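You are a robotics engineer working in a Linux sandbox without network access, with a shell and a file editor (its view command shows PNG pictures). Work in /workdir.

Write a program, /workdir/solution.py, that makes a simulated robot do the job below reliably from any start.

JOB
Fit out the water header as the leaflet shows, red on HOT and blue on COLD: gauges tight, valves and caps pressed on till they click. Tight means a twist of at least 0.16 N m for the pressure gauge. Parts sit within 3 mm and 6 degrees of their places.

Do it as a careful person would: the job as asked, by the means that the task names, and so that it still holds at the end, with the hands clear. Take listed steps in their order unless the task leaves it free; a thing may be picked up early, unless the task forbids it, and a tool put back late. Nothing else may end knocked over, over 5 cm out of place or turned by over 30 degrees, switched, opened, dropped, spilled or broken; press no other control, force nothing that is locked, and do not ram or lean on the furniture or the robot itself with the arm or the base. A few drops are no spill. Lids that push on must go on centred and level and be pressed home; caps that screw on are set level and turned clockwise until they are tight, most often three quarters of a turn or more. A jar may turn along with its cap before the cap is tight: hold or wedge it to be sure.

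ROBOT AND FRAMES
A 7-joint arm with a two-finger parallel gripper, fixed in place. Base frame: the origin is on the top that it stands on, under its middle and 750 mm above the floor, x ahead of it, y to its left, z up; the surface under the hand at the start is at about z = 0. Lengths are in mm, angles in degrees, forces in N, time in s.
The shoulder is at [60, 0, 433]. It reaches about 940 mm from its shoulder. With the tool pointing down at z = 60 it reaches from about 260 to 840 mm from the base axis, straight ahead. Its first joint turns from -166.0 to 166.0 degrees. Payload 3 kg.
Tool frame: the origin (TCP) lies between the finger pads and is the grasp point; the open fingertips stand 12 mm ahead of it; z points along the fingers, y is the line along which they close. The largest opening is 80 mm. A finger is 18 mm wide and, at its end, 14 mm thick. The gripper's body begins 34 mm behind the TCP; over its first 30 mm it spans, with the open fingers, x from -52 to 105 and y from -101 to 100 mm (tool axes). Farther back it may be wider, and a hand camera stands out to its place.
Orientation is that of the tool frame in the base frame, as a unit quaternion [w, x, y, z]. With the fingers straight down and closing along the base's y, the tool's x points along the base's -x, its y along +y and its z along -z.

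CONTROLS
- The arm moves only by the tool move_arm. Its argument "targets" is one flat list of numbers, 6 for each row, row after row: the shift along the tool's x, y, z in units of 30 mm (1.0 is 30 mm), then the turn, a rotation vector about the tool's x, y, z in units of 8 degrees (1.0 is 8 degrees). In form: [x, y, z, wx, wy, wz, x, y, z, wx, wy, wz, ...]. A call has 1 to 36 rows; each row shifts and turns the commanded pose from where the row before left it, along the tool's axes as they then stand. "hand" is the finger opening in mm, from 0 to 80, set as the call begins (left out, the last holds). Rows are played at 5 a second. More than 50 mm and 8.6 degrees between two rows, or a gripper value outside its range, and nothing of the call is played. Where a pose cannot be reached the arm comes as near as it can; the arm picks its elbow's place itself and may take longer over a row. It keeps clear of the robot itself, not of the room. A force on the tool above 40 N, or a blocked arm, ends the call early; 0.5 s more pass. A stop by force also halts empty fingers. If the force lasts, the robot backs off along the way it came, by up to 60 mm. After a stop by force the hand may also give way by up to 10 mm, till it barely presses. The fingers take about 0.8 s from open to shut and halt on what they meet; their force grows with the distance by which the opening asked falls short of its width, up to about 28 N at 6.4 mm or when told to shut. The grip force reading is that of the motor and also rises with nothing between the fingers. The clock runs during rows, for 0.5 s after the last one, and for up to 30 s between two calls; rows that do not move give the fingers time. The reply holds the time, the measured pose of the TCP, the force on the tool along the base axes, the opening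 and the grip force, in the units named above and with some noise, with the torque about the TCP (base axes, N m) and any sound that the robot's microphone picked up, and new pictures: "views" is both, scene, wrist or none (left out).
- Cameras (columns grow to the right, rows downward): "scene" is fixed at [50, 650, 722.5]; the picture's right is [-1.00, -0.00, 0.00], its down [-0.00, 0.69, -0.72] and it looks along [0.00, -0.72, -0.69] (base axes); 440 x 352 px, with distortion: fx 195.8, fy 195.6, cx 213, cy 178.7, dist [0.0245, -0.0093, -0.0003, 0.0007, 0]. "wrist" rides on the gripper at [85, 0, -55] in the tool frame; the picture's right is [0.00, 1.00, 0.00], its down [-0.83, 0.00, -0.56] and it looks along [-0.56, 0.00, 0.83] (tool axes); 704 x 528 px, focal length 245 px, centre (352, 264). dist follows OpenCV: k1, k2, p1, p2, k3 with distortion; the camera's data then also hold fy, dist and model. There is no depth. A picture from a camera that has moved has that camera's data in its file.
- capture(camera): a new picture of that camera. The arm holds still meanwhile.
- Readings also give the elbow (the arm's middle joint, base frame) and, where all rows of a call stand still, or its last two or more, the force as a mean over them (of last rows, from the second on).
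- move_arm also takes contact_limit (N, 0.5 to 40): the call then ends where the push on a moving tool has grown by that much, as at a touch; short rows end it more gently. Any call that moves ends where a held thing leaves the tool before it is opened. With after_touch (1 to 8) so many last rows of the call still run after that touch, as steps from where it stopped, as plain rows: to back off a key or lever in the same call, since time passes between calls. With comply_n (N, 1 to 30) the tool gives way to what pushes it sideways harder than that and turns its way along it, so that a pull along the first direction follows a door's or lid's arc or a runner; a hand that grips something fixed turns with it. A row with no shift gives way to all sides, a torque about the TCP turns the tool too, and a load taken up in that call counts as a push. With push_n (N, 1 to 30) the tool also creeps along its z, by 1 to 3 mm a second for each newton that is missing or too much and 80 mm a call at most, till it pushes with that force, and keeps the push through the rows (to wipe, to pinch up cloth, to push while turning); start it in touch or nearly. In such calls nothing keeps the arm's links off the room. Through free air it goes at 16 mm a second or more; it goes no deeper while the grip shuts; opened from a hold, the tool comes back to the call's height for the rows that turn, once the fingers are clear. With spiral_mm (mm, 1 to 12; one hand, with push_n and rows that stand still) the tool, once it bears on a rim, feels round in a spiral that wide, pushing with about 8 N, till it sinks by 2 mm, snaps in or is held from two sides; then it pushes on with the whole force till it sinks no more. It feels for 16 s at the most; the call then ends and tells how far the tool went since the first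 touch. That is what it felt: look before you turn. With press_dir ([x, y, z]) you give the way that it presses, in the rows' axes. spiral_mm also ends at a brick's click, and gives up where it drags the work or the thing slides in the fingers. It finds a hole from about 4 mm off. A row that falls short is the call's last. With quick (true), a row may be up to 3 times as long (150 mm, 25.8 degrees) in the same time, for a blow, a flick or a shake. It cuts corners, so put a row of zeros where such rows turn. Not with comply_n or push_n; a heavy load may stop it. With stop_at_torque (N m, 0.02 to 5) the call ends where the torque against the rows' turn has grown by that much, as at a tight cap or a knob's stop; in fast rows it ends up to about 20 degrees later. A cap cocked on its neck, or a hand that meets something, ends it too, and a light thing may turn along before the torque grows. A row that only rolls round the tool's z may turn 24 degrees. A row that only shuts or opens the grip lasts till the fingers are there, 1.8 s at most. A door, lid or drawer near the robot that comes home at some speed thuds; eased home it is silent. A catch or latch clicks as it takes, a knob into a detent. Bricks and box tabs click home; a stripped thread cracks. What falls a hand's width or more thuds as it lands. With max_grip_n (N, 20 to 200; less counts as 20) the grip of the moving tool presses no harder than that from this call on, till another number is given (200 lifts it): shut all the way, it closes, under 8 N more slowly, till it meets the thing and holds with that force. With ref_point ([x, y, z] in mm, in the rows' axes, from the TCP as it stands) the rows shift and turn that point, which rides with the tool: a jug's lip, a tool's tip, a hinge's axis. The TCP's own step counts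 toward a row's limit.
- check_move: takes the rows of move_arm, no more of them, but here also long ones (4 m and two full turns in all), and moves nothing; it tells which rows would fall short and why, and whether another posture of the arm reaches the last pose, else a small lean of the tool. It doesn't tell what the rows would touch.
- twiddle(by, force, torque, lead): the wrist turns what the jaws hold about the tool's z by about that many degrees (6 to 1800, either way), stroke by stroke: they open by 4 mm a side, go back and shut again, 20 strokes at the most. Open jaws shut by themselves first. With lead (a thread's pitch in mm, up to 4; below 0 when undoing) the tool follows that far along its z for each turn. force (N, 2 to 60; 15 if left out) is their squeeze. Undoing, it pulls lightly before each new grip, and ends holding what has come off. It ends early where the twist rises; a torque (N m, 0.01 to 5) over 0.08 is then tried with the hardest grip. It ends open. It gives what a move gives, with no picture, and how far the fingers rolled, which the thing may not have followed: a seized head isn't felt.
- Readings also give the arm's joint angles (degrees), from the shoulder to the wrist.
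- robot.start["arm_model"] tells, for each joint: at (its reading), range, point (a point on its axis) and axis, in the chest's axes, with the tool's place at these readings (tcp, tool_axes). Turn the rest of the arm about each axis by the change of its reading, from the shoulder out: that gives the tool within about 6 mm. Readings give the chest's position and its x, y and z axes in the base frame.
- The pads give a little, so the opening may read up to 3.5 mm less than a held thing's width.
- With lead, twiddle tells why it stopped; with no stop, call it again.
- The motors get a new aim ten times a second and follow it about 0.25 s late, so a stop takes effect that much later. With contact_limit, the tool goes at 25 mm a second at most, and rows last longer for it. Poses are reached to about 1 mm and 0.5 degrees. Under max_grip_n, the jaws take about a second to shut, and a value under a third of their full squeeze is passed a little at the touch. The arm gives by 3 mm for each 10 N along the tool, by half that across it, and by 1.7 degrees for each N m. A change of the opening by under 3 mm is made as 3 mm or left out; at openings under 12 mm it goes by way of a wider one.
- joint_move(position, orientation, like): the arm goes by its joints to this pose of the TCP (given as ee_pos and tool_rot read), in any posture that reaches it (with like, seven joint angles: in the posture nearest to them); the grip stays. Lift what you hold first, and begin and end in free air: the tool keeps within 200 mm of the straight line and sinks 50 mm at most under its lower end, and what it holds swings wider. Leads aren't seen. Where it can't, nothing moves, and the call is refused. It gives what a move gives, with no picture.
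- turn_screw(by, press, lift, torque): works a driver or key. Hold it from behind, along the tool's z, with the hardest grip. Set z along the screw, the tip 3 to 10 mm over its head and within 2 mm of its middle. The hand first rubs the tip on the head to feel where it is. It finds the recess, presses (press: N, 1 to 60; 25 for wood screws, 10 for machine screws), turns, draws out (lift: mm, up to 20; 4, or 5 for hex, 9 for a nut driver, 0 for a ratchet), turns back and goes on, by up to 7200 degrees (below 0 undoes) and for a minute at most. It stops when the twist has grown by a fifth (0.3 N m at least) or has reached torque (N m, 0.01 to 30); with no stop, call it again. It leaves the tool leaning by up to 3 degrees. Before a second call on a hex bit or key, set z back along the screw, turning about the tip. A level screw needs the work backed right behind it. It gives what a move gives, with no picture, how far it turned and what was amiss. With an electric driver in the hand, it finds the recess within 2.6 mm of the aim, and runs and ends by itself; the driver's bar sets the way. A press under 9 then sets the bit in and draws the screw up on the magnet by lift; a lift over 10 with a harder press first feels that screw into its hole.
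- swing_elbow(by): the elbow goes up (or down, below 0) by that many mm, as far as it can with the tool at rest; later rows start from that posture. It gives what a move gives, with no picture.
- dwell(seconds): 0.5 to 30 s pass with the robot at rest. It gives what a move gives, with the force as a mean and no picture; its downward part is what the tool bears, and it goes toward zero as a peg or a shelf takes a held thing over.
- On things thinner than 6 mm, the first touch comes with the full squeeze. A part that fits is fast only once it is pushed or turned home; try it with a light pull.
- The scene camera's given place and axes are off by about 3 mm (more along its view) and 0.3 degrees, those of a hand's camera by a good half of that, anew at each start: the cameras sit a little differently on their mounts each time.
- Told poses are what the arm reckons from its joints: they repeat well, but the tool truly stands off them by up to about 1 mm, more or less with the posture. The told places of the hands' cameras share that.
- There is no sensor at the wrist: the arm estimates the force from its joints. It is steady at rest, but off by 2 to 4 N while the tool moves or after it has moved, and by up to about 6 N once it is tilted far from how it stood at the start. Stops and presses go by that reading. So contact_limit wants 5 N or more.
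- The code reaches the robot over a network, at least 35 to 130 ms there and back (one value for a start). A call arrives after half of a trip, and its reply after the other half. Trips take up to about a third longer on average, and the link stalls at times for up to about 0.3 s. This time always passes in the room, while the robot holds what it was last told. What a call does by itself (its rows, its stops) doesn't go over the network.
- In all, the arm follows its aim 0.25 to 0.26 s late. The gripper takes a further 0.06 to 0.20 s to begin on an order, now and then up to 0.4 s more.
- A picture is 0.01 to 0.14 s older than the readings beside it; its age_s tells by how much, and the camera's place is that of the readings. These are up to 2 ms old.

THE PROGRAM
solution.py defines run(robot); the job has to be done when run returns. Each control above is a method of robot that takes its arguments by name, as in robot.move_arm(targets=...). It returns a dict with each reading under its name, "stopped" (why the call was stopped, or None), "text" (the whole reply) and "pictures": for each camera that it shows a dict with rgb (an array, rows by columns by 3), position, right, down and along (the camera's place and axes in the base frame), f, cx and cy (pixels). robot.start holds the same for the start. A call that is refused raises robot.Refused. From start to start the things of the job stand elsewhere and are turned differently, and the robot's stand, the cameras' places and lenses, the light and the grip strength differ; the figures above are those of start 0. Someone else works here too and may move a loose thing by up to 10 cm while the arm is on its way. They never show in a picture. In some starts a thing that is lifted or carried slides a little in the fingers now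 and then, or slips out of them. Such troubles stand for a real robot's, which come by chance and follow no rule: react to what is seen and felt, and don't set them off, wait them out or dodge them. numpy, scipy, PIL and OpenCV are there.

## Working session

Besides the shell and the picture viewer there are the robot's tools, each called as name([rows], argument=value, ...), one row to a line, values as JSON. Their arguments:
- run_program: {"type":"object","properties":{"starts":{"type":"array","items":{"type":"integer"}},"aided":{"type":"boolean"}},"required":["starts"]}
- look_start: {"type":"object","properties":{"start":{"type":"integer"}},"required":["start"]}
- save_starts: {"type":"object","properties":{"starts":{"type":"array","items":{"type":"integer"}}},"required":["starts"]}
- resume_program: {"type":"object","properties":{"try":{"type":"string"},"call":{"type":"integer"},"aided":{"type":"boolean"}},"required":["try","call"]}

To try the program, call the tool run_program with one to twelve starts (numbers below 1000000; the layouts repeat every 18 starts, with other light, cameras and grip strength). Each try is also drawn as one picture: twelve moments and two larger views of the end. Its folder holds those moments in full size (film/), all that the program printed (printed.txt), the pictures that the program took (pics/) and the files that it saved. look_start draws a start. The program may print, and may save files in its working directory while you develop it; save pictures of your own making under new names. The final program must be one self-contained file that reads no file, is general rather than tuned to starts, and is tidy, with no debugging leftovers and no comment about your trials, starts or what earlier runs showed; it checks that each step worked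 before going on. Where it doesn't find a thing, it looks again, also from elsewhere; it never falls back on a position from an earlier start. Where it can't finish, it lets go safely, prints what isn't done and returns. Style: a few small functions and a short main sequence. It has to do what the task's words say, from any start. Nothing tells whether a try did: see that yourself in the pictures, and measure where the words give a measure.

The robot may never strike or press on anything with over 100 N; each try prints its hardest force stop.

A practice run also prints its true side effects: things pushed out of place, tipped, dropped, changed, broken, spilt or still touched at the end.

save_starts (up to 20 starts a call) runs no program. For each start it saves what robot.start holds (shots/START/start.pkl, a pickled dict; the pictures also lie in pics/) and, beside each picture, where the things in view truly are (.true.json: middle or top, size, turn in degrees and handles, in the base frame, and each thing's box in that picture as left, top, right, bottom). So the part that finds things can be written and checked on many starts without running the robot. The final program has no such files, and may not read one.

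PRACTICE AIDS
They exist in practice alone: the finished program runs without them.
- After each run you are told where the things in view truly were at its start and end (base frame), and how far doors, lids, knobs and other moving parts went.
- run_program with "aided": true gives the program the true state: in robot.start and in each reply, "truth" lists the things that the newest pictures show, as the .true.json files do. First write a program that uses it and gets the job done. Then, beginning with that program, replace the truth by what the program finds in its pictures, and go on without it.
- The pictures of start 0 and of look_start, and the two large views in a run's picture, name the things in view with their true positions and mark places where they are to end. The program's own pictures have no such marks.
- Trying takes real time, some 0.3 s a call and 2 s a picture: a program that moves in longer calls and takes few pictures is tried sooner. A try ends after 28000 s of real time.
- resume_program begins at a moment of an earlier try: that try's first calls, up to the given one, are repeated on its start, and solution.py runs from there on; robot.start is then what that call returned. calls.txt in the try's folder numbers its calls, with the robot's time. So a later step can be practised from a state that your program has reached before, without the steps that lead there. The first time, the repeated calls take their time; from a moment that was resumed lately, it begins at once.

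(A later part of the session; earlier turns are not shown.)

```bash
cd /workdir; cat src/e_scene.py src/f_arm.py
```

```text
# ---------------------------------------------------------------- where the things are

class Thing:
    def __init__(self, kind, T):
        self.kind, self.pose = kind, T

    @property
    def centre(self):
        return apply(self.pose, self.kind.middle)

    @property
    def tilt(self):
        return angle_between(self.pose[:3, 2], Z)

    @property
    def on_end(self):
        return abs(self.tilt - 90) > 80

    @property
    def points(self):
        return apply(self.pose, self.kind.shape.points)

    @property
    def floor(self):
        """The height of what it rests on."""
        lowest = apply(self.pose, self.kind.corners)[:, 2].min()
        return lowest if lowest > 10 else 0.0


def resting(kind, turned, at):
    """The pose, turned as given, with the middle over a point and the lowest corner at its height."""
    T = shifted(turned, at - apply(turned, kind.middle))
    return shifted(T, Z * (at[2] - apply(T, kind.corners)[:, 2].min()))


def come_to_rest(thing):
    """A thing that was let go on the bench, in the stance that it will take."""
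    kind, T = thing.kind, thing.pose
    tilt = min((tilt for tilt, _ in kind.stances), key=lambda tilt: abs(tilt - thing.tilt))
    turned = pose(turn=unit(np.cross(Z, T[:3, 2])) * (tilt - thing.tilt)) @ T
    return Thing(kind, resting(kind, turned, thing.centre * [1, 1, 0]))


def best_views(views, thing, count=3):
    """The views that show most of the thing."""
    sizes = np.array([view.cover(thing.kind, thing.pose)[1] for view in views])
    return [views[i] for i in np.argsort(-sizes)[:count] if sizes[i] > max(30, 0.1 * sizes.max())]


def judge(views, thing):
    """The share of the thing's open pixels that bear it out, their number, and the share in sight."""
    covers = np.array([view.cover(thing.kind, thing.pose) for view in views]).reshape(-1, 4)
    shown, due, _, spill = covers.sum(0)
    return (shown - 0.5 * spill) / (due + 1), due, max(covers[:, 1] / (covers[:, 2] + 30), default=0)


def borne_out(views, thing, least):
    """Whether the views show a thing's paints, and its edges too, which tell it from a shadow or a look-alike."""
    share, _, in_sight = judge(views, thing)
    if share < 0.4 or in_sight < 0.3:
        return False
    edges = max(agreement(view, thing.kind.shape, thing.pose) for view in views)
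    return edges > 0.4 and (share > least or share + edges > 1.05)


def gone(views, thing):
    """Whether views from above, with all known things explained, show something else in the thing's place."""
    _, due, in_sight = judge([v for v in views if angle_between(v.camera[:3, 3] - thing.centre, Z) < 62], thing)
    return in_sight > 0.6 and due > 100


def find_lever(views, kind, T):
    """A valve's pose, rolled about its axis to where its lever shows."""
    def score(rolled):
        return sum(view.cover(kind, rolled)[:2] @ (1, -0.5) for view in views)

    return max((T @ pose(turn=Z * roll) for roll in range(0, 360, 12)), key=score)


def settle(views, thing, reaches=(8, 4, 2), rise=0.1):
    """Fit a thing's pose to the views; one that stands may be about rise higher or lower."""
    kind = thing.kind
    frame = pose(thing.centre, Z * heading(thing.pose[:, 2]))
    loose = len(views) > 1
    slack = (4, 4, rise, rise, rise, 8) if thing.on_end else (4, 4, 0.3 + loose, 10, 0.5 + 2 * loose, 6)
    T = thing.pose
    if kind in VALVES.values():
        T = find_lever(views, kind, fit(views, kind.shape, T, frame, slack, reaches[:1]))
    return Thing(kind, fit(views, kind.shape, T, frame, slack, reaches))


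def climb(score, start, steps):
    """A local maximum of score, by ever smaller steps along each of the directions given."""
    best = score(start), start
    for scale in (1, 1, 0.5, 0.5, 0.25):
        for step in steps:
            best = max(best, *((score(s), s) for s in (best[1] + scale * step, best[1] - scale * step)), key=lambda b: b[0])
    return best[1]


def likeness(view, thing):
    """How well a close view bears a thing out, by its edges and by its paints."""
    return agreement(view, thing.kind.shape, thing.pose) + judge([view], thing)[0]


def find_in_hand(view, kind, held):
    """A held part's pose in the tool frame; it may have slid down or swung between the pads."""
    shape, pads, before = kind.shape, view.tool @ pose(Z * PAD_Z), view.tool @ held

    def slid(by):
        return nudged(before, pads, (by[0], 0, by[1], 0, by[2], 0))

    def score(by):
        return view.cover(kind, slid(by)) @ (1, -0.5, 0, 0)

    def merit(T):
        return likeness(view, Thing(kind, T)) - 0.04 * (T is not kept) - 0.04 * (angle_between(T[:3, 2], before[:3, 2]) > 2)

    best = kept = fit([view], shape, before, pads, (1, 0.3, 0.5, 0.3, 1, 3), (10, 5, 3, 2))
    if agreement(view, shape, kept) < 0.8:
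        ways = np.array([[2.5, 0, 0], [0, 3, 0], [0, 0, 6], [-2, 3, 0], [1, 0, -5], [1, 0, 5]])
        starts = [before] + [slid(climb(score, np.array([0, 3.0, swing]), ways)) for swing in range(-36, 37, 18)]
        fits = [fit([view], shape, T, pads, (4, 0.3, 4, 0.3, 6, 4), (10, 5, 3, 2, 2)) for T in starts]
        fits += [fit([view], shape, shifted(before, -Z * sunk), pads, (0.7, 0.3, 1.5, 0.3, 0.7, 3), (10, 5, 3, 2))
                 for sunk in (3, 6, 9, 12)]
        best = max([kept, *fits], key=merit)
    print("   held" if best is kept else "   SLID", kind.name, (inverse(pads) @ best @ inverse(before) @ pads)[:3, 3], turn_between(pads, best @ inverse(before) @ pads), round(merit(kept), 2), round(merit(best), 2))  #DBG
    return inverse(view.tool) @ best


def rivals(view, thing):
    """A thing in each of its stances, placed so that the view would show it where it shows this one."""
    kind, floor = thing.kind, Z * max(0, thing.points[:, 2].min())
    for tilt, roll in kind.stances:
        for yaw in range(0, 360, 20) if tilt % 180 else [0]:
            rival = Thing(kind, resting(kind, pose(turn=Z * yaw) @ pose(turn=Y * tilt) @ pose(turn=Z * roll), floor))
            yield Thing(kind, shifted(rival.pose, view.on_level(view.project(thing.centre), rival.centre[2]) - rival.centre))


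def propped(view, thing):
    """A lying thing, fitted freely, for one of its ends may rest on something."""
    frame = pose(thing.centre, Z * heading(thing.pose[:, 2]))
    T = fit([view], thing.kind.shape, thing.pose, frame, (6, 6, 8, 1, 10, 6), (12, 6, 3, 2))
    return Thing(thing.kind, shifted(T, Z * max(0, -apply(T, thing.kind.corners)[:, 2].min())))


def closer_look(view, thing):
    """The thing as a close view shows it; it may lie otherwise than it seemed to from afar."""
    def score(T):
        return view.cover(kind, T) @ (1, -0.5, 0, 0)

    kind, reaches = thing.kind, (12, 6, 3, 2)
    found, lying_stub = [settle([view], thing, reaches, 0.4)], kind in STUBS.values() and not thing.on_end
    if agreement(view, kind.shape, found[0].pose) < 0.62:
        by = climb(lambda by: score(shifted(thing.pose, by)), 0 * Z, 8 * np.array([X, Y, X + Y, X - Y]))
        others = [] if kind in STUBS.values() else sorted(rivals(view, thing), key=lambda rival: -score(rival.pose))
        others = [Thing(kind, shifted(thing.pose, by))] + others[:20 if kind is CAP else 8]
        found += [settle([view], other, reaches) for other in others]
        found += [propped(view, other) for other in others if lying_stub]
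    found += [Thing(kind, other.pose @ pose(Z * kind.length, Y * 180)) for other in found if lying_stub]
    print("   closer", round(likeness(view, found[0]), 2), round(max(likeness(view, t) for t in found), 2))  #DBG
    return max(found, key=lambda t: likeness(view, t) + 0.05 * (t is found[0]))


def find_on_seat(view, step):
    """The part that stands on a step's seat, at any depth from the mouth down, or None."""
    kind, fits = step.kind, []
    for rise in np.arange(0, step.mouth - step.seat[2, 3] + 2, 4):
        T = shifted(step.seat, Z * rise)
        if kind in VALVES.values():
            T = find_lever([view], kind, T)
        fits.append(fit([view], kind.shape, T, level_frame(T), (0.4, 0.4, 1.5, 0.7, 0.7, 8), (6, 3, 2)))
    thing = Thing(kind, max(fits, key=lambda T: agreement(view, kind.shape, T) - 0.004 * T[2, 3]))
    print("   on seat", round(judge([view], thing)[0], 2), round(judge([view], thing)[2], 2), round(agreement(view, kind.shape, thing.pose), 2))  #DBG
    return thing if likeness(view, thing) > 0.95 else None


def header_near(view, header, seat):
    """The small shift by which a close view shows the header off its pose, as it bears on one seat."""
    return fit([view], HEADER, header, level_frame(seat), (1, 1, 1, 0.01, 0.01, 0.03), (4, 2, 2)) @ inverse(header)


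def lean_of(view, header, step):
    """How far the top of a seated stub stands aside; it has some play in its valve."""
    seat = header_near(view, header, step.seat) @ step.seat
    seen = fit([view], step.kind.shape, seat, level_frame(seat), (0.2, 0.2, 0.2, 1.2, 1.2, 0.1))
    return apply(seen - seat, Z * step.kind.length) * [1, 1, 0]


def sits_home(thing, step):
    """Whether a part is seen down on its seat, as nearly as a view can tell, and a valve's lever where it belongs."""
    lever = angle_between(thing.pose[:3, 0], step.seat[:3, 0]) if step.kind in VALVES.values() else 0
    return (thing.pose - step.seat)[2, 3] < (2 if step.kind is GAUGE else 6 if step.cap else 4) and lever < 3


class Scene:
    """The header, the parts fitted to it and the loose things on the bench."""

    def __init__(self, header, leaflet):
        self.header, self.fitted, self.loose, self.held, self.refuted = header, [], [], None, []
        self.furniture = np.vstack([apply(leaflet, LEAFLET.points), apply(header, BACK_SIGN.points),
                                    apply(header, SACK_TRUCK.points), ROBOT_STAND.points])
        self.grid = apply(header, np.dstack(np.meshgrid(np.arange(*BENCH_X, 4.0), np.arange(*BENCH_Y, 4.0), 0)))
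        self.bench = ~ROBOT_STAND.contains(self.grid + 80 * Z)

    def obstacles(self, without):
        things = [thing.points for thing in self.fitted + self.loose if thing not in without]
        return np.vstack([self.furniture, apply(self.header, HEADER.points)] + things)

    def from_edges(self, points, margin):
        """The shifts that would take points so far from the bench's open edges."""
        points = apply(inverse(self.header), points)
        low, high = (BENCH_X[0] + margin, BENCH_Y[0] + margin, -np.inf), (BENCH_X[1] - margin, np.inf, np.inf)
        return (np.clip(points, low, high) - points) @ self.header[:3, :3].T

    def missing(self, kind):
        return KIT[kind] - sum(thing.kind is kind for thing in self.fitted + self.loose + [self.held] if thing)

    def ground(self):
        """Points spread over the bench, and over the board and the racks where these cover it."""
        ground = self.grid.copy()
        racks = [(rack.pose, RACK.shape.pieces[0]) for rack in self.loose if rack.kind is RACK]
        for T, piece in [(self.header, BOARD), *racks]:
            ground[piece.contains(apply(inverse(T), self.grid + 5 * Z)), 2] = piece.corners[:, 2].max()
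        return ground

    def seeds(self, views, paint, height, size):
        """Points of the ground over which the views show a paint at that height."""
        ground = self.ground()
        points, votes, weights = ground + Z * height, 0, 1e-3
        for view in views:
            pixels = view.project(points)
            weight = sample(view.open, pixels) * (300 / np.linalg.norm(points - view.camera[:3, 3], axis=2)) ** 4
            votes, weights = votes + weight * sample(view.paints[paint], pixels), weights + weight
        votes = cv2.blur(votes / weights, (size, size)) * self.bench
        order = np.argsort(-votes, axis=None)[:min(600, (votes > 0.4).sum())]
        return ground.reshape(-1, 3)[order]

    def guesses(self, views, kind, tilt, roll):
        """Likely things of one kind in one stance, no two of them at the same place."""
        headings = range(0, 360, 15) if tilt % 180 else range(0, 180, 10) if kind is RACK else (0,)
        turns = [resting(kind, pose(turn=Z * a) @ pose(turn=Y * tilt) @ pose(turn=Z * roll), 0 * Z) for a in headings]
        height = apply(turns[0], kind.middle)[2] if kind not in (GAUGE, RACK) else kind.length
        paint = BLACK if kind is GAUGE and tilt else kind.paint
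        seeds = self.seeds(views, paint, height, 9 if kind in (GAUGE, RACK) else 3)
        poses = np.repeat([turns], len(seeds), axis=0)
        poses[..., :3, 3] += seeds[:, None]
        poses, found = poses.reshape(-1, 4, 4), []
        if len(poses):
            shown, due = match(views, kind.shape, poses)
            centres, score = poses[:, :3] @ np.r_[kind.middle, 1], (shown - 0.45 * due) * (due > 40)
            while score.max() > 0 and len(found) < 2 * self.missing(kind) + 1:
                found.append(Thing(kind, poses[score.argmax()]))
                score[np.linalg.norm(centres - found[-1].centre, axis=1) < max(20, kind.width)] = 0
        return found

    def admit(self, views, things, least):
        """Enter the things that the views bear out, the best first, each pixel for one of them only."""
        def merit(thing):
            share, due, _ = judge(views, thing)
            return (share - 0.3) * due

        for thing in sorted(things, key=merit, reverse=True):
            dots = apply(thing.pose, thing.kind.shape.dots[:, :3])
            clash = any(other.kind.shape.contains(apply(inverse(other.pose), dots)).mean() > 0.33
                        for other in self.loose + self.fitted)
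            if not clash and self.missing(thing.kind) > 0 and borne_out(views, thing, least):
                self.loose.append(thing)
                for view in views:
                    view.explain(thing.kind.shape, thing.pose)

    def credible(self, thing):
        """Whether a thing is on the bench, and not where close looks have found nothing time and again."""
        refuted = sum(np.linalg.norm(thing.centre - place) < 20 for place in self.refuted)
        return refuted < 3 and not self.from_edges(thing.centre, 3).any()

    def seek(self, views, kind, usual):
        """Seek things of a kind: as they are laid out, or else in any stance."""
        if kind is RACK:
            views = [view.colourless() for view in views]
        if kind in STUBS.values():
            holes = [rack.pose @ pose(hole) for rack in self.loose if rack.kind is RACK for hole in HOLES]
            self.admit(views, [Thing(kind, hole) for hole in holes], 0.55)
        stances = kind.stances if not usual else kind.stances[:2 if kind in VALVES.values() else kind not in STUBS.values()]
        things = [thing for stance in stances if self.missing(kind) > 0 for thing in self.guesses(views, kind, *stance)]
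        if kind is RACK:
            things = [Thing(kind, thing.pose @ pose(X * by)) for thing in things for by in range(-24, 25, 12)]
        things = [settle(best, thing) for thing in things if (best := best_views(views, thing))]
        self.admit(views, filter(self.credible, things), 0.65 if usual else 0.6)

    def explain(self, views):
        for view in views:
            view.explain(HEADER, self.header)
            view.explain(ROBOT_STAND, np.eye(4))
            for thing in self.fitted + self.loose:
                view.explain(thing.kind.shape, thing.pose)

    def update(self, views):
        """Forget the things that are no longer where they were, and seek those that are missing."""
        self.explain(views)
        self.loose = [thing for thing in self.loose if not gone(views, thing)]
        for usual, kind in itertools.product((True, False), KIT):
            if self.missing(kind) > 0:
                self.seek(views, kind, usual)
                self.explain(views if kind is RACK else [])

    def recheck(self, view, thing):
        """Update the scene from a close view; returns the thing as it is now, if it is still about there."""
        self.loose.remove(thing)
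        self.explain([view])
        self.admit([view], [closer_look(view, thing)], 0.6)
        self.update([view])
        near = [t for t in self.loose if t.kind is thing.kind and np.linalg.norm(t.centre - thing.centre) < 20]
        self.refuted += [] if near else [thing.centre]
        return next((t for t in near if np.linalg.norm(t.centre - thing.centre) < 5
                     and angle_between(t.pose[:3, 2], thing.pose[:3, 2]) < 12), None)


# ---------------------------------------------------------------- the arm

STRAIGHT_ELBOW = 32


class Trouble(Exception):
    """A step did not go as it should."""


class Refusal(Trouble):
    """The robot did not take a call."""


class NoWay(Trouble):
    """No straight way is clear for the hand."""


class Impasse(Trouble):
    """Trying the step again would not help."""


class Chain:
    """The arm's kinematics, for many postures at once."""

    def __init__(self, start):
        model, chest = start["arm_model"], pose(start["chest position"])
        chest[:3, :3] = np.transpose(start["chest axes"])
        self.zero, (self.low, self.high) = np.array(model["at"]), np.transpose(model["range"])
        self.points, self.axes = apply(chest, model["point"]), unit(model["axis"] @ chest[:3, :3].T)
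        self.tool = pose(model["tcp"])
        self.tool[:3, :3] = Rotation.from_matrix(np.transpose(model["tool_axes"])).as_matrix()
        self.tool, self.shoulder = chest @ self.tool, self.points[0] * [1, 1, 0]

    def forward(self, joints):
        """The tool's poses, and the joints' points and axes."""
        T, points, axes = np.tile(np.eye(4), (len(joints), 1, 1)), [], []
        for point, axis, angles in zip(self.points, self.axes, np.radians(joints - self.zero).T):
            points.append(T[:, :3, :3] @ point + T[:, :3, 3])
            axes.append(T[:, :3, :3] @ axis)
            link = np.tile(np.eye(4), (len(joints), 1, 1))
            link[:, :3, :3] = Rotation.from_rotvec(angles[:, None] * axis).as_matrix()
            link[:, :3, 3] = point - link[:, :3, :3] @ point
            T = T @ link
        return T @ self.tool, np.stack(points, 1), np.stack(axes, 1)

    def closer(self, joints, goals, drift):
        """Postures nearer to the goals, by the least change beyond a drift that is wished for."""
        tools, points, axes = self.forward(joints)
        swing = Rotation.from_matrix(goals[:, :3, :3] @ tools[:, :3, :3].transpose(0, 2, 1)).as_rotvec()
        J = np.dstack([np.cross(axes, tools[:, None, :3, 3] - points) / 300, axes]).transpose(0, 2, 1)
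        miss = np.c_[(goals - tools)[:, :3, 3] / 300, swing][..., None] - J @ drift[..., None]
        step = drift + (J.transpose(0, 2, 1) @ np.linalg.solve(J @ J.transpose(0, 2, 1) + 1e-3 * np.eye(6), miss))[..., 0]
        return joints + np.degrees(step / np.maximum(1, 2 * abs(step).max(1, keepdims=True)))

    def solve(self, goals, like=None):
        """Postures for tool poses, and the degrees that each has to spare (below 0: out of reach)."""
        goals = np.array(goals)
        bearings = heading((goals[:, :3, 3] - 200 * goals[:, :3, 2] - self.shoulder).T)
        joints = np.tile([0, 20, 0, 120, 0, 40, 0.0] if like is None else like, (len(goals), 1))
        if like is None:
            joints[:, 0], joints[:, 6] = bearings, wrapped(bearings - heading(-goals[:, :3, 0].T))
        near_mast = ramp((bearings + 135) % 360 - 135, 85, 125)
        for turn in range(30):
            round_the_mast = np.outer(near_mast * np.clip(8 * joints[:, 1], -35, 70), np.eye(7)[2])
            joints = self.closer(joints, goals, np.radians(round_the_mast - joints) * [0, 0, 0.5, 0, 0.05, 0, 0] * (turn < 24))
        joints[:, 6] = wrapped(joints[:, 6] + 45) - 45
        tools, points, _ = self.forward(joints)
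        forearm = np.linspace(points[:, 3], points[:, 5], 12)
        off_mast = np.linalg.norm((forearm - MAST)[..., :2], axis=2).min(0) - 122
        spare = np.c_[joints - self.low, self.high - joints, joints[:, 3] - STRAIGHT_ELBOW, off_mast / 2].min(1)
        reached = (abs(goals - tools) < (0.003, 0.003, 0.003, 1)).all((1, 2))
        return joints, np.where(reached, spare, -99)

    def descend(self, joints, goals, height):
        """The postures in which the arm arrives at the goals when it comes straight down from a height above them."""
        for up in np.linspace(height, 0, 12):
            joints = self.closer(joints, pose(Z * up) @ goals, 0 * joints)
        return joints


class Arm:
    """The robot's controls in terms of poses; aim is the pose that it was last told."""

    def __init__(self, robot):
        self.robot, self.chain, self.readings = robot, Chain(robot.start), dict(robot.start)
        self.aim, self.heard, self.knocks = self.pose, "", 0

    @property
    def pose(self):
        T = pose(self.readings["ee_pos"])
        T[:3, :3] = Rotation.from_quat(np.roll(self.readings["tool_rot"], -1)).as_matrix()
        return T

    @property
    def joints(self):
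        return np.array(self.readings["joint angles"], float)

    @property
    def gap(self):
        return self.readings["finger_gap"]

    @property
    def force(self):
        return self.readings["wrist_force"][2]

    def call(self, control, aim=None, **options):
        try:
            reply = getattr(self.robot, control)(**options)
        except self.robot.Refused as refusal:
            raise Refusal(f"a call was refused: {refusal}") from None
        self.readings.update(reply)
        self.heard += str(reply.get("heard", ""))
        self.aim = self.aim if aim is None else aim
        if reply["stopped"] or not alike(self.aim, self.pose, 2, 1):
            self.aim = self.pose
        if "left the tool" in (reply["stopped"] or ""):
            raise Trouble("the part slipped out of the fingers")
        return reply

    def follow(self, path, step=45.0, **options):
        """Move through the poses; returns the last reply, which tells of a stop."""
        path = spaced([self.aim, *path], step)
        path.append(path[-1])
        rows = [np.r_[apply(inverse(A), B[:3, 3]) / 30, turn_between(A, B) / 8] for A, B in zip(path, path[1:])]
        for first in range(0, len(rows), 36):
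            last = min(first + 36, len(rows))
            reply = self.call("move_arm", path[last], targets=np.ravel(rows[first:last]).tolist(), **options)
            if reply["stopped"]:
                break
        return reply

    def expect_free(self, reply):
        if reply["stopped"]:
            self.knocks += 1
            raise Trouble("the arm met something on its way")

    def move(self, *path, **options):
        """A move through free air."""
        self.expect_free(self.follow(path, **options))
        if not alike(path[-1], self.pose, 5, 3):
            raise Trouble("a move fell short")

    def bear_on(self, by):
        """Shift the aim while the tool may be held back; returns the upward force on it."""
        aim = shifted(self.aim, by)
        if not self.follow([aim, aim])["stopped"]:
            self.aim = aim
        return self.force

    def reach(self, goal, joints):
        """Go by the joints to a pose in the given posture, in legs short enough to be taken straight.
        A leg that is refused is gone along the same way, with the elbow left to the robot."""
        postures = np.linspace(self.joints, joints, int(abs(joints - self.joints).max() / 65) + 2)
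        for last, posture, tool in zip(postures, postures[1:], [*self.chain.forward(postures)[0][1:-1], goal]):
            quaternion = np.roll(Rotation.from_matrix(tool[:3, :3]).as_quat(), 1)
            try:
                reply = self.call("joint_move", tool, position=tool[:3, 3].tolist(),
                                  orientation=quaternion.tolist(), like=posture.tolist())
            except Refusal:
                print("REFUSED", np.round(posture))  #DBG
                self.move(*self.chain.forward(np.linspace(last, posture, 9))[0][1:-1], tool)
                continue
            self.expect_free(reply)

    def lift(self, goal):
        """Straight up; by the joints where the arm is folded so far that its elbow would swing out."""
        path = spaced([self.aim, goal], 60)[1:]
        postures = self.chain.solve(path, self.joints)[0]
        if postures[:, 3].max() < 150 or alike(self.aim, goal, 20, 5):
            self.move(goal)
        else:
            for tool, posture in zip(path, postures):
                self.reach(tool, posture)

    def picture(self):
        return self.call("capture", camera="wrist")["pictures"]["wrist"]

    def grip(self, opening):
        self.call("move_arm", targets=[0.0] * 6, hand=float(opening))
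        return self.gap
```

```bash
cd /workdir; cat src/g_plan.py
```

```text
# ---------------------------------------------------------------- planning

NEVER = np.inf
ABOVE_PARTS, ABOVE_RACKS, ABOVE_BENCH, ABOVE_ROOM = 50, 105, 395, 480
OFF_EDGE = 190


class Field:
    """Distances from some pieces, up to 24 mm, on a grid."""

    def __init__(self, pieces, cell):
        self.corners = np.vstack([piece.corners for piece in pieces])
        self.cell, self.low = cell, self.corners.min(0) - 25
        axes = [np.arange(low, high + 25 + cell, cell, np.float32) for low, high in zip(self.low, self.corners.max(0))]
        x, y, z = np.meshgrid(*axes, indexing="ij", sparse=True)
        self.values = np.float32(24)
        for piece in pieces:
            faces = np.float32(np.c_[piece.normals, piece.offsets])
            outside = functools.reduce(np.maximum, (a * x + b * y + c * z - d for a, b, c, d in faces))
            self.values = np.minimum(self.values, outside)

    def __call__(self, *coordinates):
        return self.values[tuple(np.clip((c - np.float32(low)) / self.cell + 0.5, 0, size - 1).astype(np.int32)
                                 for c, low, size in zip(coordinates, self.low, self.values.shape))]


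FINGER = Field(finger_pieces(0)[4:], 0.7)
BODY = Field([taper(((-25, 25), (-100, 101), -104), ((-19, 19), (-101, 101), -35)),
              taper(((-33, 33), (-35, 35), -106), ((-20, 20), (-35, 35), -35)),
              block(BLACK, (-52, -20), (-16, 16), (-82, -45)),
              taper(((-14, 14), (-14, 14), -25), ((-14, 14), (-14, 14), 1), CAMERA_IN_TOOL),
              taper(((20, 40), (-6, 6), -96), ((72, 92), (-6, 6), -68)),
              drum(WHITE, -170, -106, 46, sides=16),
              block(WHITE, (-33, 33), (-90, 0), (-145, -104)), block(WHITE, (-8, 8), (0, 104), (-120, -60))], 2.0)


def hand_room(tools, gap, points):
    """For each tool pose, how far the fingers and the gripper's body keep from the points."""
    rooms = []
    points = np.float32(np.r_[points, [[0, 0, -999]]].T)
    for T in np.float32(tools):
        x, y, z = T[:3, :3].T @ (points - T[:3, 3:])
        near = (abs(x - 25) < 105) & (abs(y) < 125) & (abs(z + 80) < 116)
        x, y, z = x[near], y[near], z[near]
        rooms.append((FINGER(x, abs(y) - gap / 2, z).min(initial=24), BODY(x, y, z).min(initial=24)))
    return np.transpose(rooms)


class Planner:
    """Rates the poses of the hand among the things of the scene, without some and with others that are coming."""

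    def __init__(self, chain, scene, without=(), coming=()):
        self.chain, self.scene = chain, scene
        self.points = np.vstack([scene.obstacles(without), *(thing.points for thing in coming)])
        self.tree = cKDTree(self.points[::2], balanced_tree=False)

    def near(self, tools):
        places = np.asarray(tools)[:, :3, 3]
        return self.points[((self.points > places.min(0) - (200, 200, 90)) & (self.points < places.max(0) + 220)).all(1)]

    def arm_room(self, joints):
        """How far the wrist and the forearm keep from the bench and all on it."""
        tools, points, axes = self.chain.forward(joints)
        wrist, elbow, side, tcp, back = points[:, 5], points[:, 3], axes[:, 5], tools[:, :3, 3], -tools[:, :3, 2]
        balls = ((tcp + back * 180, 52), (tcp + back * 210, 60), (wrist - 15 * side, 65), (wrist + 35 * side, 65),
                 (wrist + 85 * side, 68), (0.7 * wrist + 0.3 * elbow, 105), (0.4 * wrist + 0.6 * elbow, 95))
        return np.min([np.minimum(self.tree.query(centre, distance_upper_bound=150)[0], centre[:, 2]) - radius
                       for centre, radius in balls], axis=0)

    def costs(self, tools, gap):
        """How tight and how awkward each tool pose is."""
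        def tight(room, least, ample):
            return np.where(room < least, NEVER, 6 * ramp(room, ample, least) ** 2)

        fingers, body = hand_room(tools, gap, self.near(tools))
        costs = tight(fingers, 1.2, 9) + tight(body, 3, 18)
        free = costs < NEVER
        if free.any():
            goals = np.array(tools)[free]
            joints, spare = self.chain.solve(np.concatenate([pose(Z * up) @ goals for up in (0, 70, 150)]))
            (joints, _, high), (there, above, far_above) = joints.reshape(3, -1, 7), spare.reshape(3, -1)
            room = np.minimum(self.arm_room(joints), self.arm_room(self.chain.descend(high, goals, 150)))
            costs[free] += (tight(room, 2, 30) + tight(np.minimum(there, above), 1.5, 20)
                            + 4 * ramp(far_above, 8, 0) + 3 * ramp(abs(joints[:, 6] + 45), 110, 160))
        return costs

    def room(self, tools, gap, load):
        """How far the hand and the points of its load keep from everything, over all the poses."""
        carried = np.vstack([apply(T, load) for T in tools])
        return min(hand_room(tools, gap, self.near(tools)).min(), carried[:, 2].min(),
                   self.tree.query(carried, distance_upper_bound=30)[0].min())

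    def inward(self, tool, gap, load):
        """A low way from the bench's edges, as far as it is clear, so that a part that slips stays on the bench."""
        by = self.scene.from_edges(tool[:3, 3], OFF_EDGE)
        for share, up, turn in itertools.product((1, 0.6), (0, 16), (0, 25, -25, 50, -50)):
            goal = shifted(tool, apply(pose(Z * up, Z * turn), by * share / towards(turn)[0]))
            path = spaced([tool, shifted(tool, Z * up), goal], 8)
            if np.linalg.norm(by) > 15 and self.room(path, gap, load) > 7 and self.costs([goal], gap)[0] < NEVER:
                return path
        return []

    def raised(self, tool, height, like=None):
        """The tool at a height, drawn outward if the arm cannot fold so far; also its posture and what that has to spare."""
        outward = unit((tool[:3, 3] - self.chain.shoulder) * [1, 1, 0])
        tools = [shifted(tool, Z * max(0, height - tool[2, 3]) + outward * by) for by in (0, 25, 50, 75, -30, -60)]
        joints, spare = self.chain.solve(tools, like)
        best = np.argmax(np.minimum(spare, 3))
        return tools[best], joints[best], spare[best]

    def route(self, start, joints, goal, gap, load, least):
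        """The lowest clear way across for the hand and its load, neither of them under the least height:
        its two ends, and the posture at the second."""
        least = min(least + start[2, 3] - apply(start, load)[:, 2].min(), ABOVE_BENCH)
        for height in range(int(max(least, min(start[2, 3], goal[2, 3], 450))), 460, 25):
            up, first, _ = self.raised(start, height, joints) if height > start[2, 3] else (start, joints, 0)
            over, last, spare = self.raised(goal, height)
            steps = np.linspace(first, last, int(abs(last - first).max() / 2) + 2)
            slants = [spaced([low, high], 8)[1:] for low, high in ((start, up), (goal, over)) if (low != high)[:2, 3].any()]
            if spare > 0 and all(self.room(slant, gap, load) > 5 for slant in slants):
                room = self.room(self.chain.forward(steps)[0], gap, load)
                if room > 5 if height > ABOVE_BENCH else room > 16 and self.arm_room(steps).min() > 6:
                    return up, over, last
        raise NoWay("no clear way for the hand")


def headroom(tool, gap):
    """How far the hand may come down before it is too near the bench."""
    finger = FINGER.corners + Y * gap / 2
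    return min(apply(tool, np.r_[finger, finger * [1, -1, 1]])[:, 2].min() - 3, apply(tool, BODY.corners)[:, 2].min() - 6)


class Grasp:
    """A way to take a thing: the tool's pose, the opening, and the thing's pose in the hand.
    Pads that come at it with a skew turn it as they shut."""

    def __init__(self, thing, hold, yaw, pitch, roll=0, aside=0, play=18, skew=0):
        self.thing, self.way, kind = thing, (hold, yaw, pitch, roll, aside, play, skew), thing.kind
        self.pitch, self.roll, self.skew, endwise = pitch, roll, skew, hold not in kind.holds
        self.width = kind.length if endwise else kind.width
        self.opening = min(self.width + play, 79)
        pads = apply(thing.pose, Z * hold)
        square = hand_pose(pads, yaw, pitch, roll) @ pose((aside, 0, -PAD_Z))
        tool = pose(pads, skew * unit(np.cross(thing.pose[:3, 2], square[:3, 1]))) @ shifted(square, -pads)
        rise = max(thing.floor - headroom(tool, self.opening), 0 if thing.on_end else 2.5)
        self.tool, self.held = shifted(tool, Z * rise), inverse(shifted(square, Z * rise)) @ thing.pose
        self.cost = abs(pitch) / 15 + abs(roll) / 6 + abs(aside) / 2 + max(18 - play, 0) / 5 + abs(skew) / 3
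        self.cost += 3 if endwise else 0.3 * kind.holds.index(hold)
        for T, half in ((self.held, self.width / 2 + 2), (inverse(self.tool) @ thing.pose, self.opening / 2 - 2)):
            x, y, z = apply(T, kind.shape.points).T
            if rise > 8.5 or z.min() < -30 or ((abs(x) < 9.5) & (abs(y) > half) & (z < 12.5)).any():
                self.cost = NEVER

    @property
    def load(self):
        return apply(self.held, self.thing.kind.shape.dots[::3, :3])

    @property
    def lean(self):
        return angle_between(self.held[:3, 2], -Z)

    @property
    def upright(self):
        """The pitch of the hand at which the held thing stands upright."""
        return heading(-self.held[[2, 0], 2])

    @property
    def fit_for_seating(self):
        """Whether the part is held near its top, between the pads, and straight enough for the camera to place it."""
        kind, pads = self.thing.kind, apply(inverse(self.held), Z * PAD_Z)
        lean, aside = (3, 2.6) if kind is GAUGE else (33, 7) if kind is CAP else (19, 7)
        return (not self.skew and self.lean < lean and self.upright < 20 and abs(pads[:2]).max() < aside
                and -8 < pads[2] - kind.holds[0] < 12)


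def ways_to_take(thing):
    """Lists of arguments for Grasp: the plain ones, those for cramped places, and the last resorts."""
    kind, along, pitches = thing.kind, heading(thing.pose[:, 2]), range(-45, 46, 15)
    product, skews = itertools.product, (-30, -20, -10, 10, 20, 30)
    if thing.on_end:
        holds, yaws = kind.holds[:1] if thing.tilt < 90 else kind.holds, heading(thing.pose[:, 0]) + np.arange(0, 360, 7.5)
        return (product(holds, yaws[::2], pitches), product(holds, yaws, pitches, [0], (-2.5, 0, 2.5), [10]),
                product(holds, yaws[::2], pitches, [0], [0], [20], () if kind in STUBS.values() else skews))
    across = kind.holds, (along, along + 180), pitches
    endwise = [kind.length / 2] * (kind in (CAP, *VALVES.values())), (along - 90, along + 90), pitches
    return ([*product(*across), *product(*endwise)],
            [*product(*across, range(-16, 17, 8), (-2.5, 0, 2.5), [10]), *product(*endwise, [0], (-2.5, 0, 2.5), [10])],
            product(*across[:2], np.arange(-45, 46, 7.5), range(-16, 17, 8), [0], [24], skews))


def grasps(planner, thing):
    """The ways in which the hand can take a thing, the easiest first."""
    found = []
    for ways, enough in zip(ways_to_take(thing), (4, 13, NEVER)):
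        fresh = [grasp for way in ways if (grasp := Grasp(thing, *way)).cost < NEVER]
        for opening in {grasp.opening for grasp in fresh}:
            batch = [grasp for grasp in fresh if grasp.opening == opening]
            for grasp, cost in zip(batch, planner.costs([grasp.tool for grasp in batch], opening)):
                grasp.cost += cost
        found += [grasp for grasp in fresh if grasp.cost < NEVER]
        if any(grasp.cost < enough for grasp in found):
            break
    return sorted(found, key=lambda grasp: grasp.cost)


def seating(planner, grasp, seat):
    """The cost and the pose of the tool that best brings a part, held so, to its seat."""
    spins = [0] if grasp.thing.kind in VALVES.values() else range(0, 360, 15)
    tools = [seat @ pose(turn=Z * spin) @ inverse(grasp.held) for spin in spins]
    costs = planner.costs(tools, grasp.opening) + [angle_between(-T[:3, 0], planner.scene.header[:3, 1]) / 60 for T in tools]
    return costs.min(), tools[costs.argmin()]


def lowered(tool, kind, held, spot):
    """The tool, turned as it is, where the held thing touches the bench at a spot."""
    return resting(kind, tool @ held, spot) @ inverse(held)


def letting_go(grasp):
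    """The cost and the pitch at which to set a thing down: upright if that can be, else lying, else as it was."""
    kind, options = grasp.thing.kind, [(14, grasp.pitch)]
    for pitch in (np.clip(grasp.upright, -52, 52), *range(-45, 46, 15)):
        tool = lowered(hand_pose(0 * Z, 0, pitch, grasp.roll), kind, grasp.held, 0 * Z)
        tilt = Thing(kind, tool @ grasp.held).tilt
        if headroom(tool, grasp.opening) > -1.5:
            if tilt < kind.sway:
                options.append((tilt / 5, pitch))
            elif abs(tilt - 90) < 20 and (pitch == grasp.pitch or grasp.thing.tilt > 110):
                options.append((5 + abs(tilt - 90) / 5, pitch))
    return min(options)


def free_spots(planner, near):
    """Places on the bench with room around them and in easy reach, the best first."""
    grid = np.dstack(np.meshgrid(np.arange(BENCH_X[0] + 100, BENCH_X[1] - 100, 20), np.arange(BENCH_Y[0] + 100, -90, 20), 0))
    spots = apply(planner.scene.header, grid.reshape(-1, 3))
    room = cKDTree(planner.points[::3, :2]).query(spots[:, :2])[0]
    reach = np.linalg.norm(spots - planner.chain.shoulder, axis=1)
    costs = 6 * ramp(room, 130, 45) + (abs(reach - 480) / 130) ** 2 + np.linalg.norm(spots - near, axis=1) / 400
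    costs += np.linalg.norm(planner.scene.from_edges(spots, OFF_EDGE), axis=1) / 18
    costs[room < 45] = NEVER
    while costs.min() < NEVER:
        yield costs.min(), spots[costs.argmin()]
        costs[np.linalg.norm(spots - spots[costs.argmin()], axis=1) < 60] = NEVER


def landing(planner, grasp):
    """The tool pose at which to set a thing down so that it is easy to take again."""
    kind, pitch, options = grasp.thing.kind, letting_go(grasp)[1], [(NEVER, None)]
    for cost, spot in free_spots(planner, grasp.thing.centre):
        if cost > min(option[0] for option in options):
            break
        tools = [lowered(hand_pose(spot, yaw, pitch, grasp.roll), kind, grasp.held, spot) for yaw in range(0, 360, 15)]
        things = [Thing(kind, tool @ grasp.held) for tool in tools]
        again = [hand_pose(apply(t.pose, Z * kind.holds[0]), *((heading(-t.pose[:, 0]), 0) if t.tilt < 45 else
                                                               (heading(t.pose[:, 2]), -45))) for t in things]
        turns = [np.linalg.norm(turn_between(grasp.tool, tool)) / 200 for tool in tools]
        options += zip(cost + planner.costs(tools, grasp.opening) + planner.costs(again, grasp.opening) + turns, tools)
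    cost, tool = min(options, key=lambda option: option[0])
    if cost == NEVER:
        raise Trouble(f"no room to set the {kind.name} down")
    return tool


def behind(planner, thing, way):
    """The best poses of the shut hand right behind a thing that is to be pushed some way, and their costs."""
    tip, tools, costs = thing.centre + way * (((thing.points - thing.centre) @ way).min() - 19), [], []
    for yaw, pitch, aside in itertools.product(range(0, 360, 30), range(-45, 46, 15), (0, -5, 5)):
        tool = hand_pose(tip + aside * np.cross(Z, way), heading(way) + yaw, pitch) @ pose(-Z * 12)
        tools.append(shifted(tool, Z * (thing.floor - headroom(tool, 0))))
        costs.append(abs(pitch) / 15 + abs(aside) / 2 + 4 * (yaw % 90 > 0))
    costs = np.where(hand_room(tools, 0, thing.points).min(0) > 2, costs + planner.costs(tools, 0), NEVER)
    best = np.argsort(costs)[:min(30, (costs < NEVER).sum())]
    return np.array(tools)[best], costs[best]


def pushes(planner, thing):
    """Ways to push a thing along, as (the hand's first pose, the shift), those that leave it freest first."""
    core, found = thing.centre + 0.7 * (apply(thing.pose, thing.kind.shape.dots[:, :3]) - thing.centre), []
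    for way in map(towards, heading(thing.pose[:, 2]) + np.arange(0, 360, 15)):
        tools, costs = behind(planner, thing, way)
        for length in range(10, 151, 10):
            by = way * length
            room = planner.tree.query(core + by)[0]
            if costs.min(initial=NEVER) == NEVER or room.min() < 2 or planner.scene.from_edges(thing.centre + by, 40).any():
                break
            costs = np.maximum(costs, planner.costs(pose(by) @ tools, 0))
            if length > 20 and costs.min() < NEVER:
                found.append((costs.min() + length / 12 - np.minimum(room, 60).mean(), tools[costs.argmin()], by))
    return [push[1:] for push in sorted(found, key=lambda push: push[0])]
```

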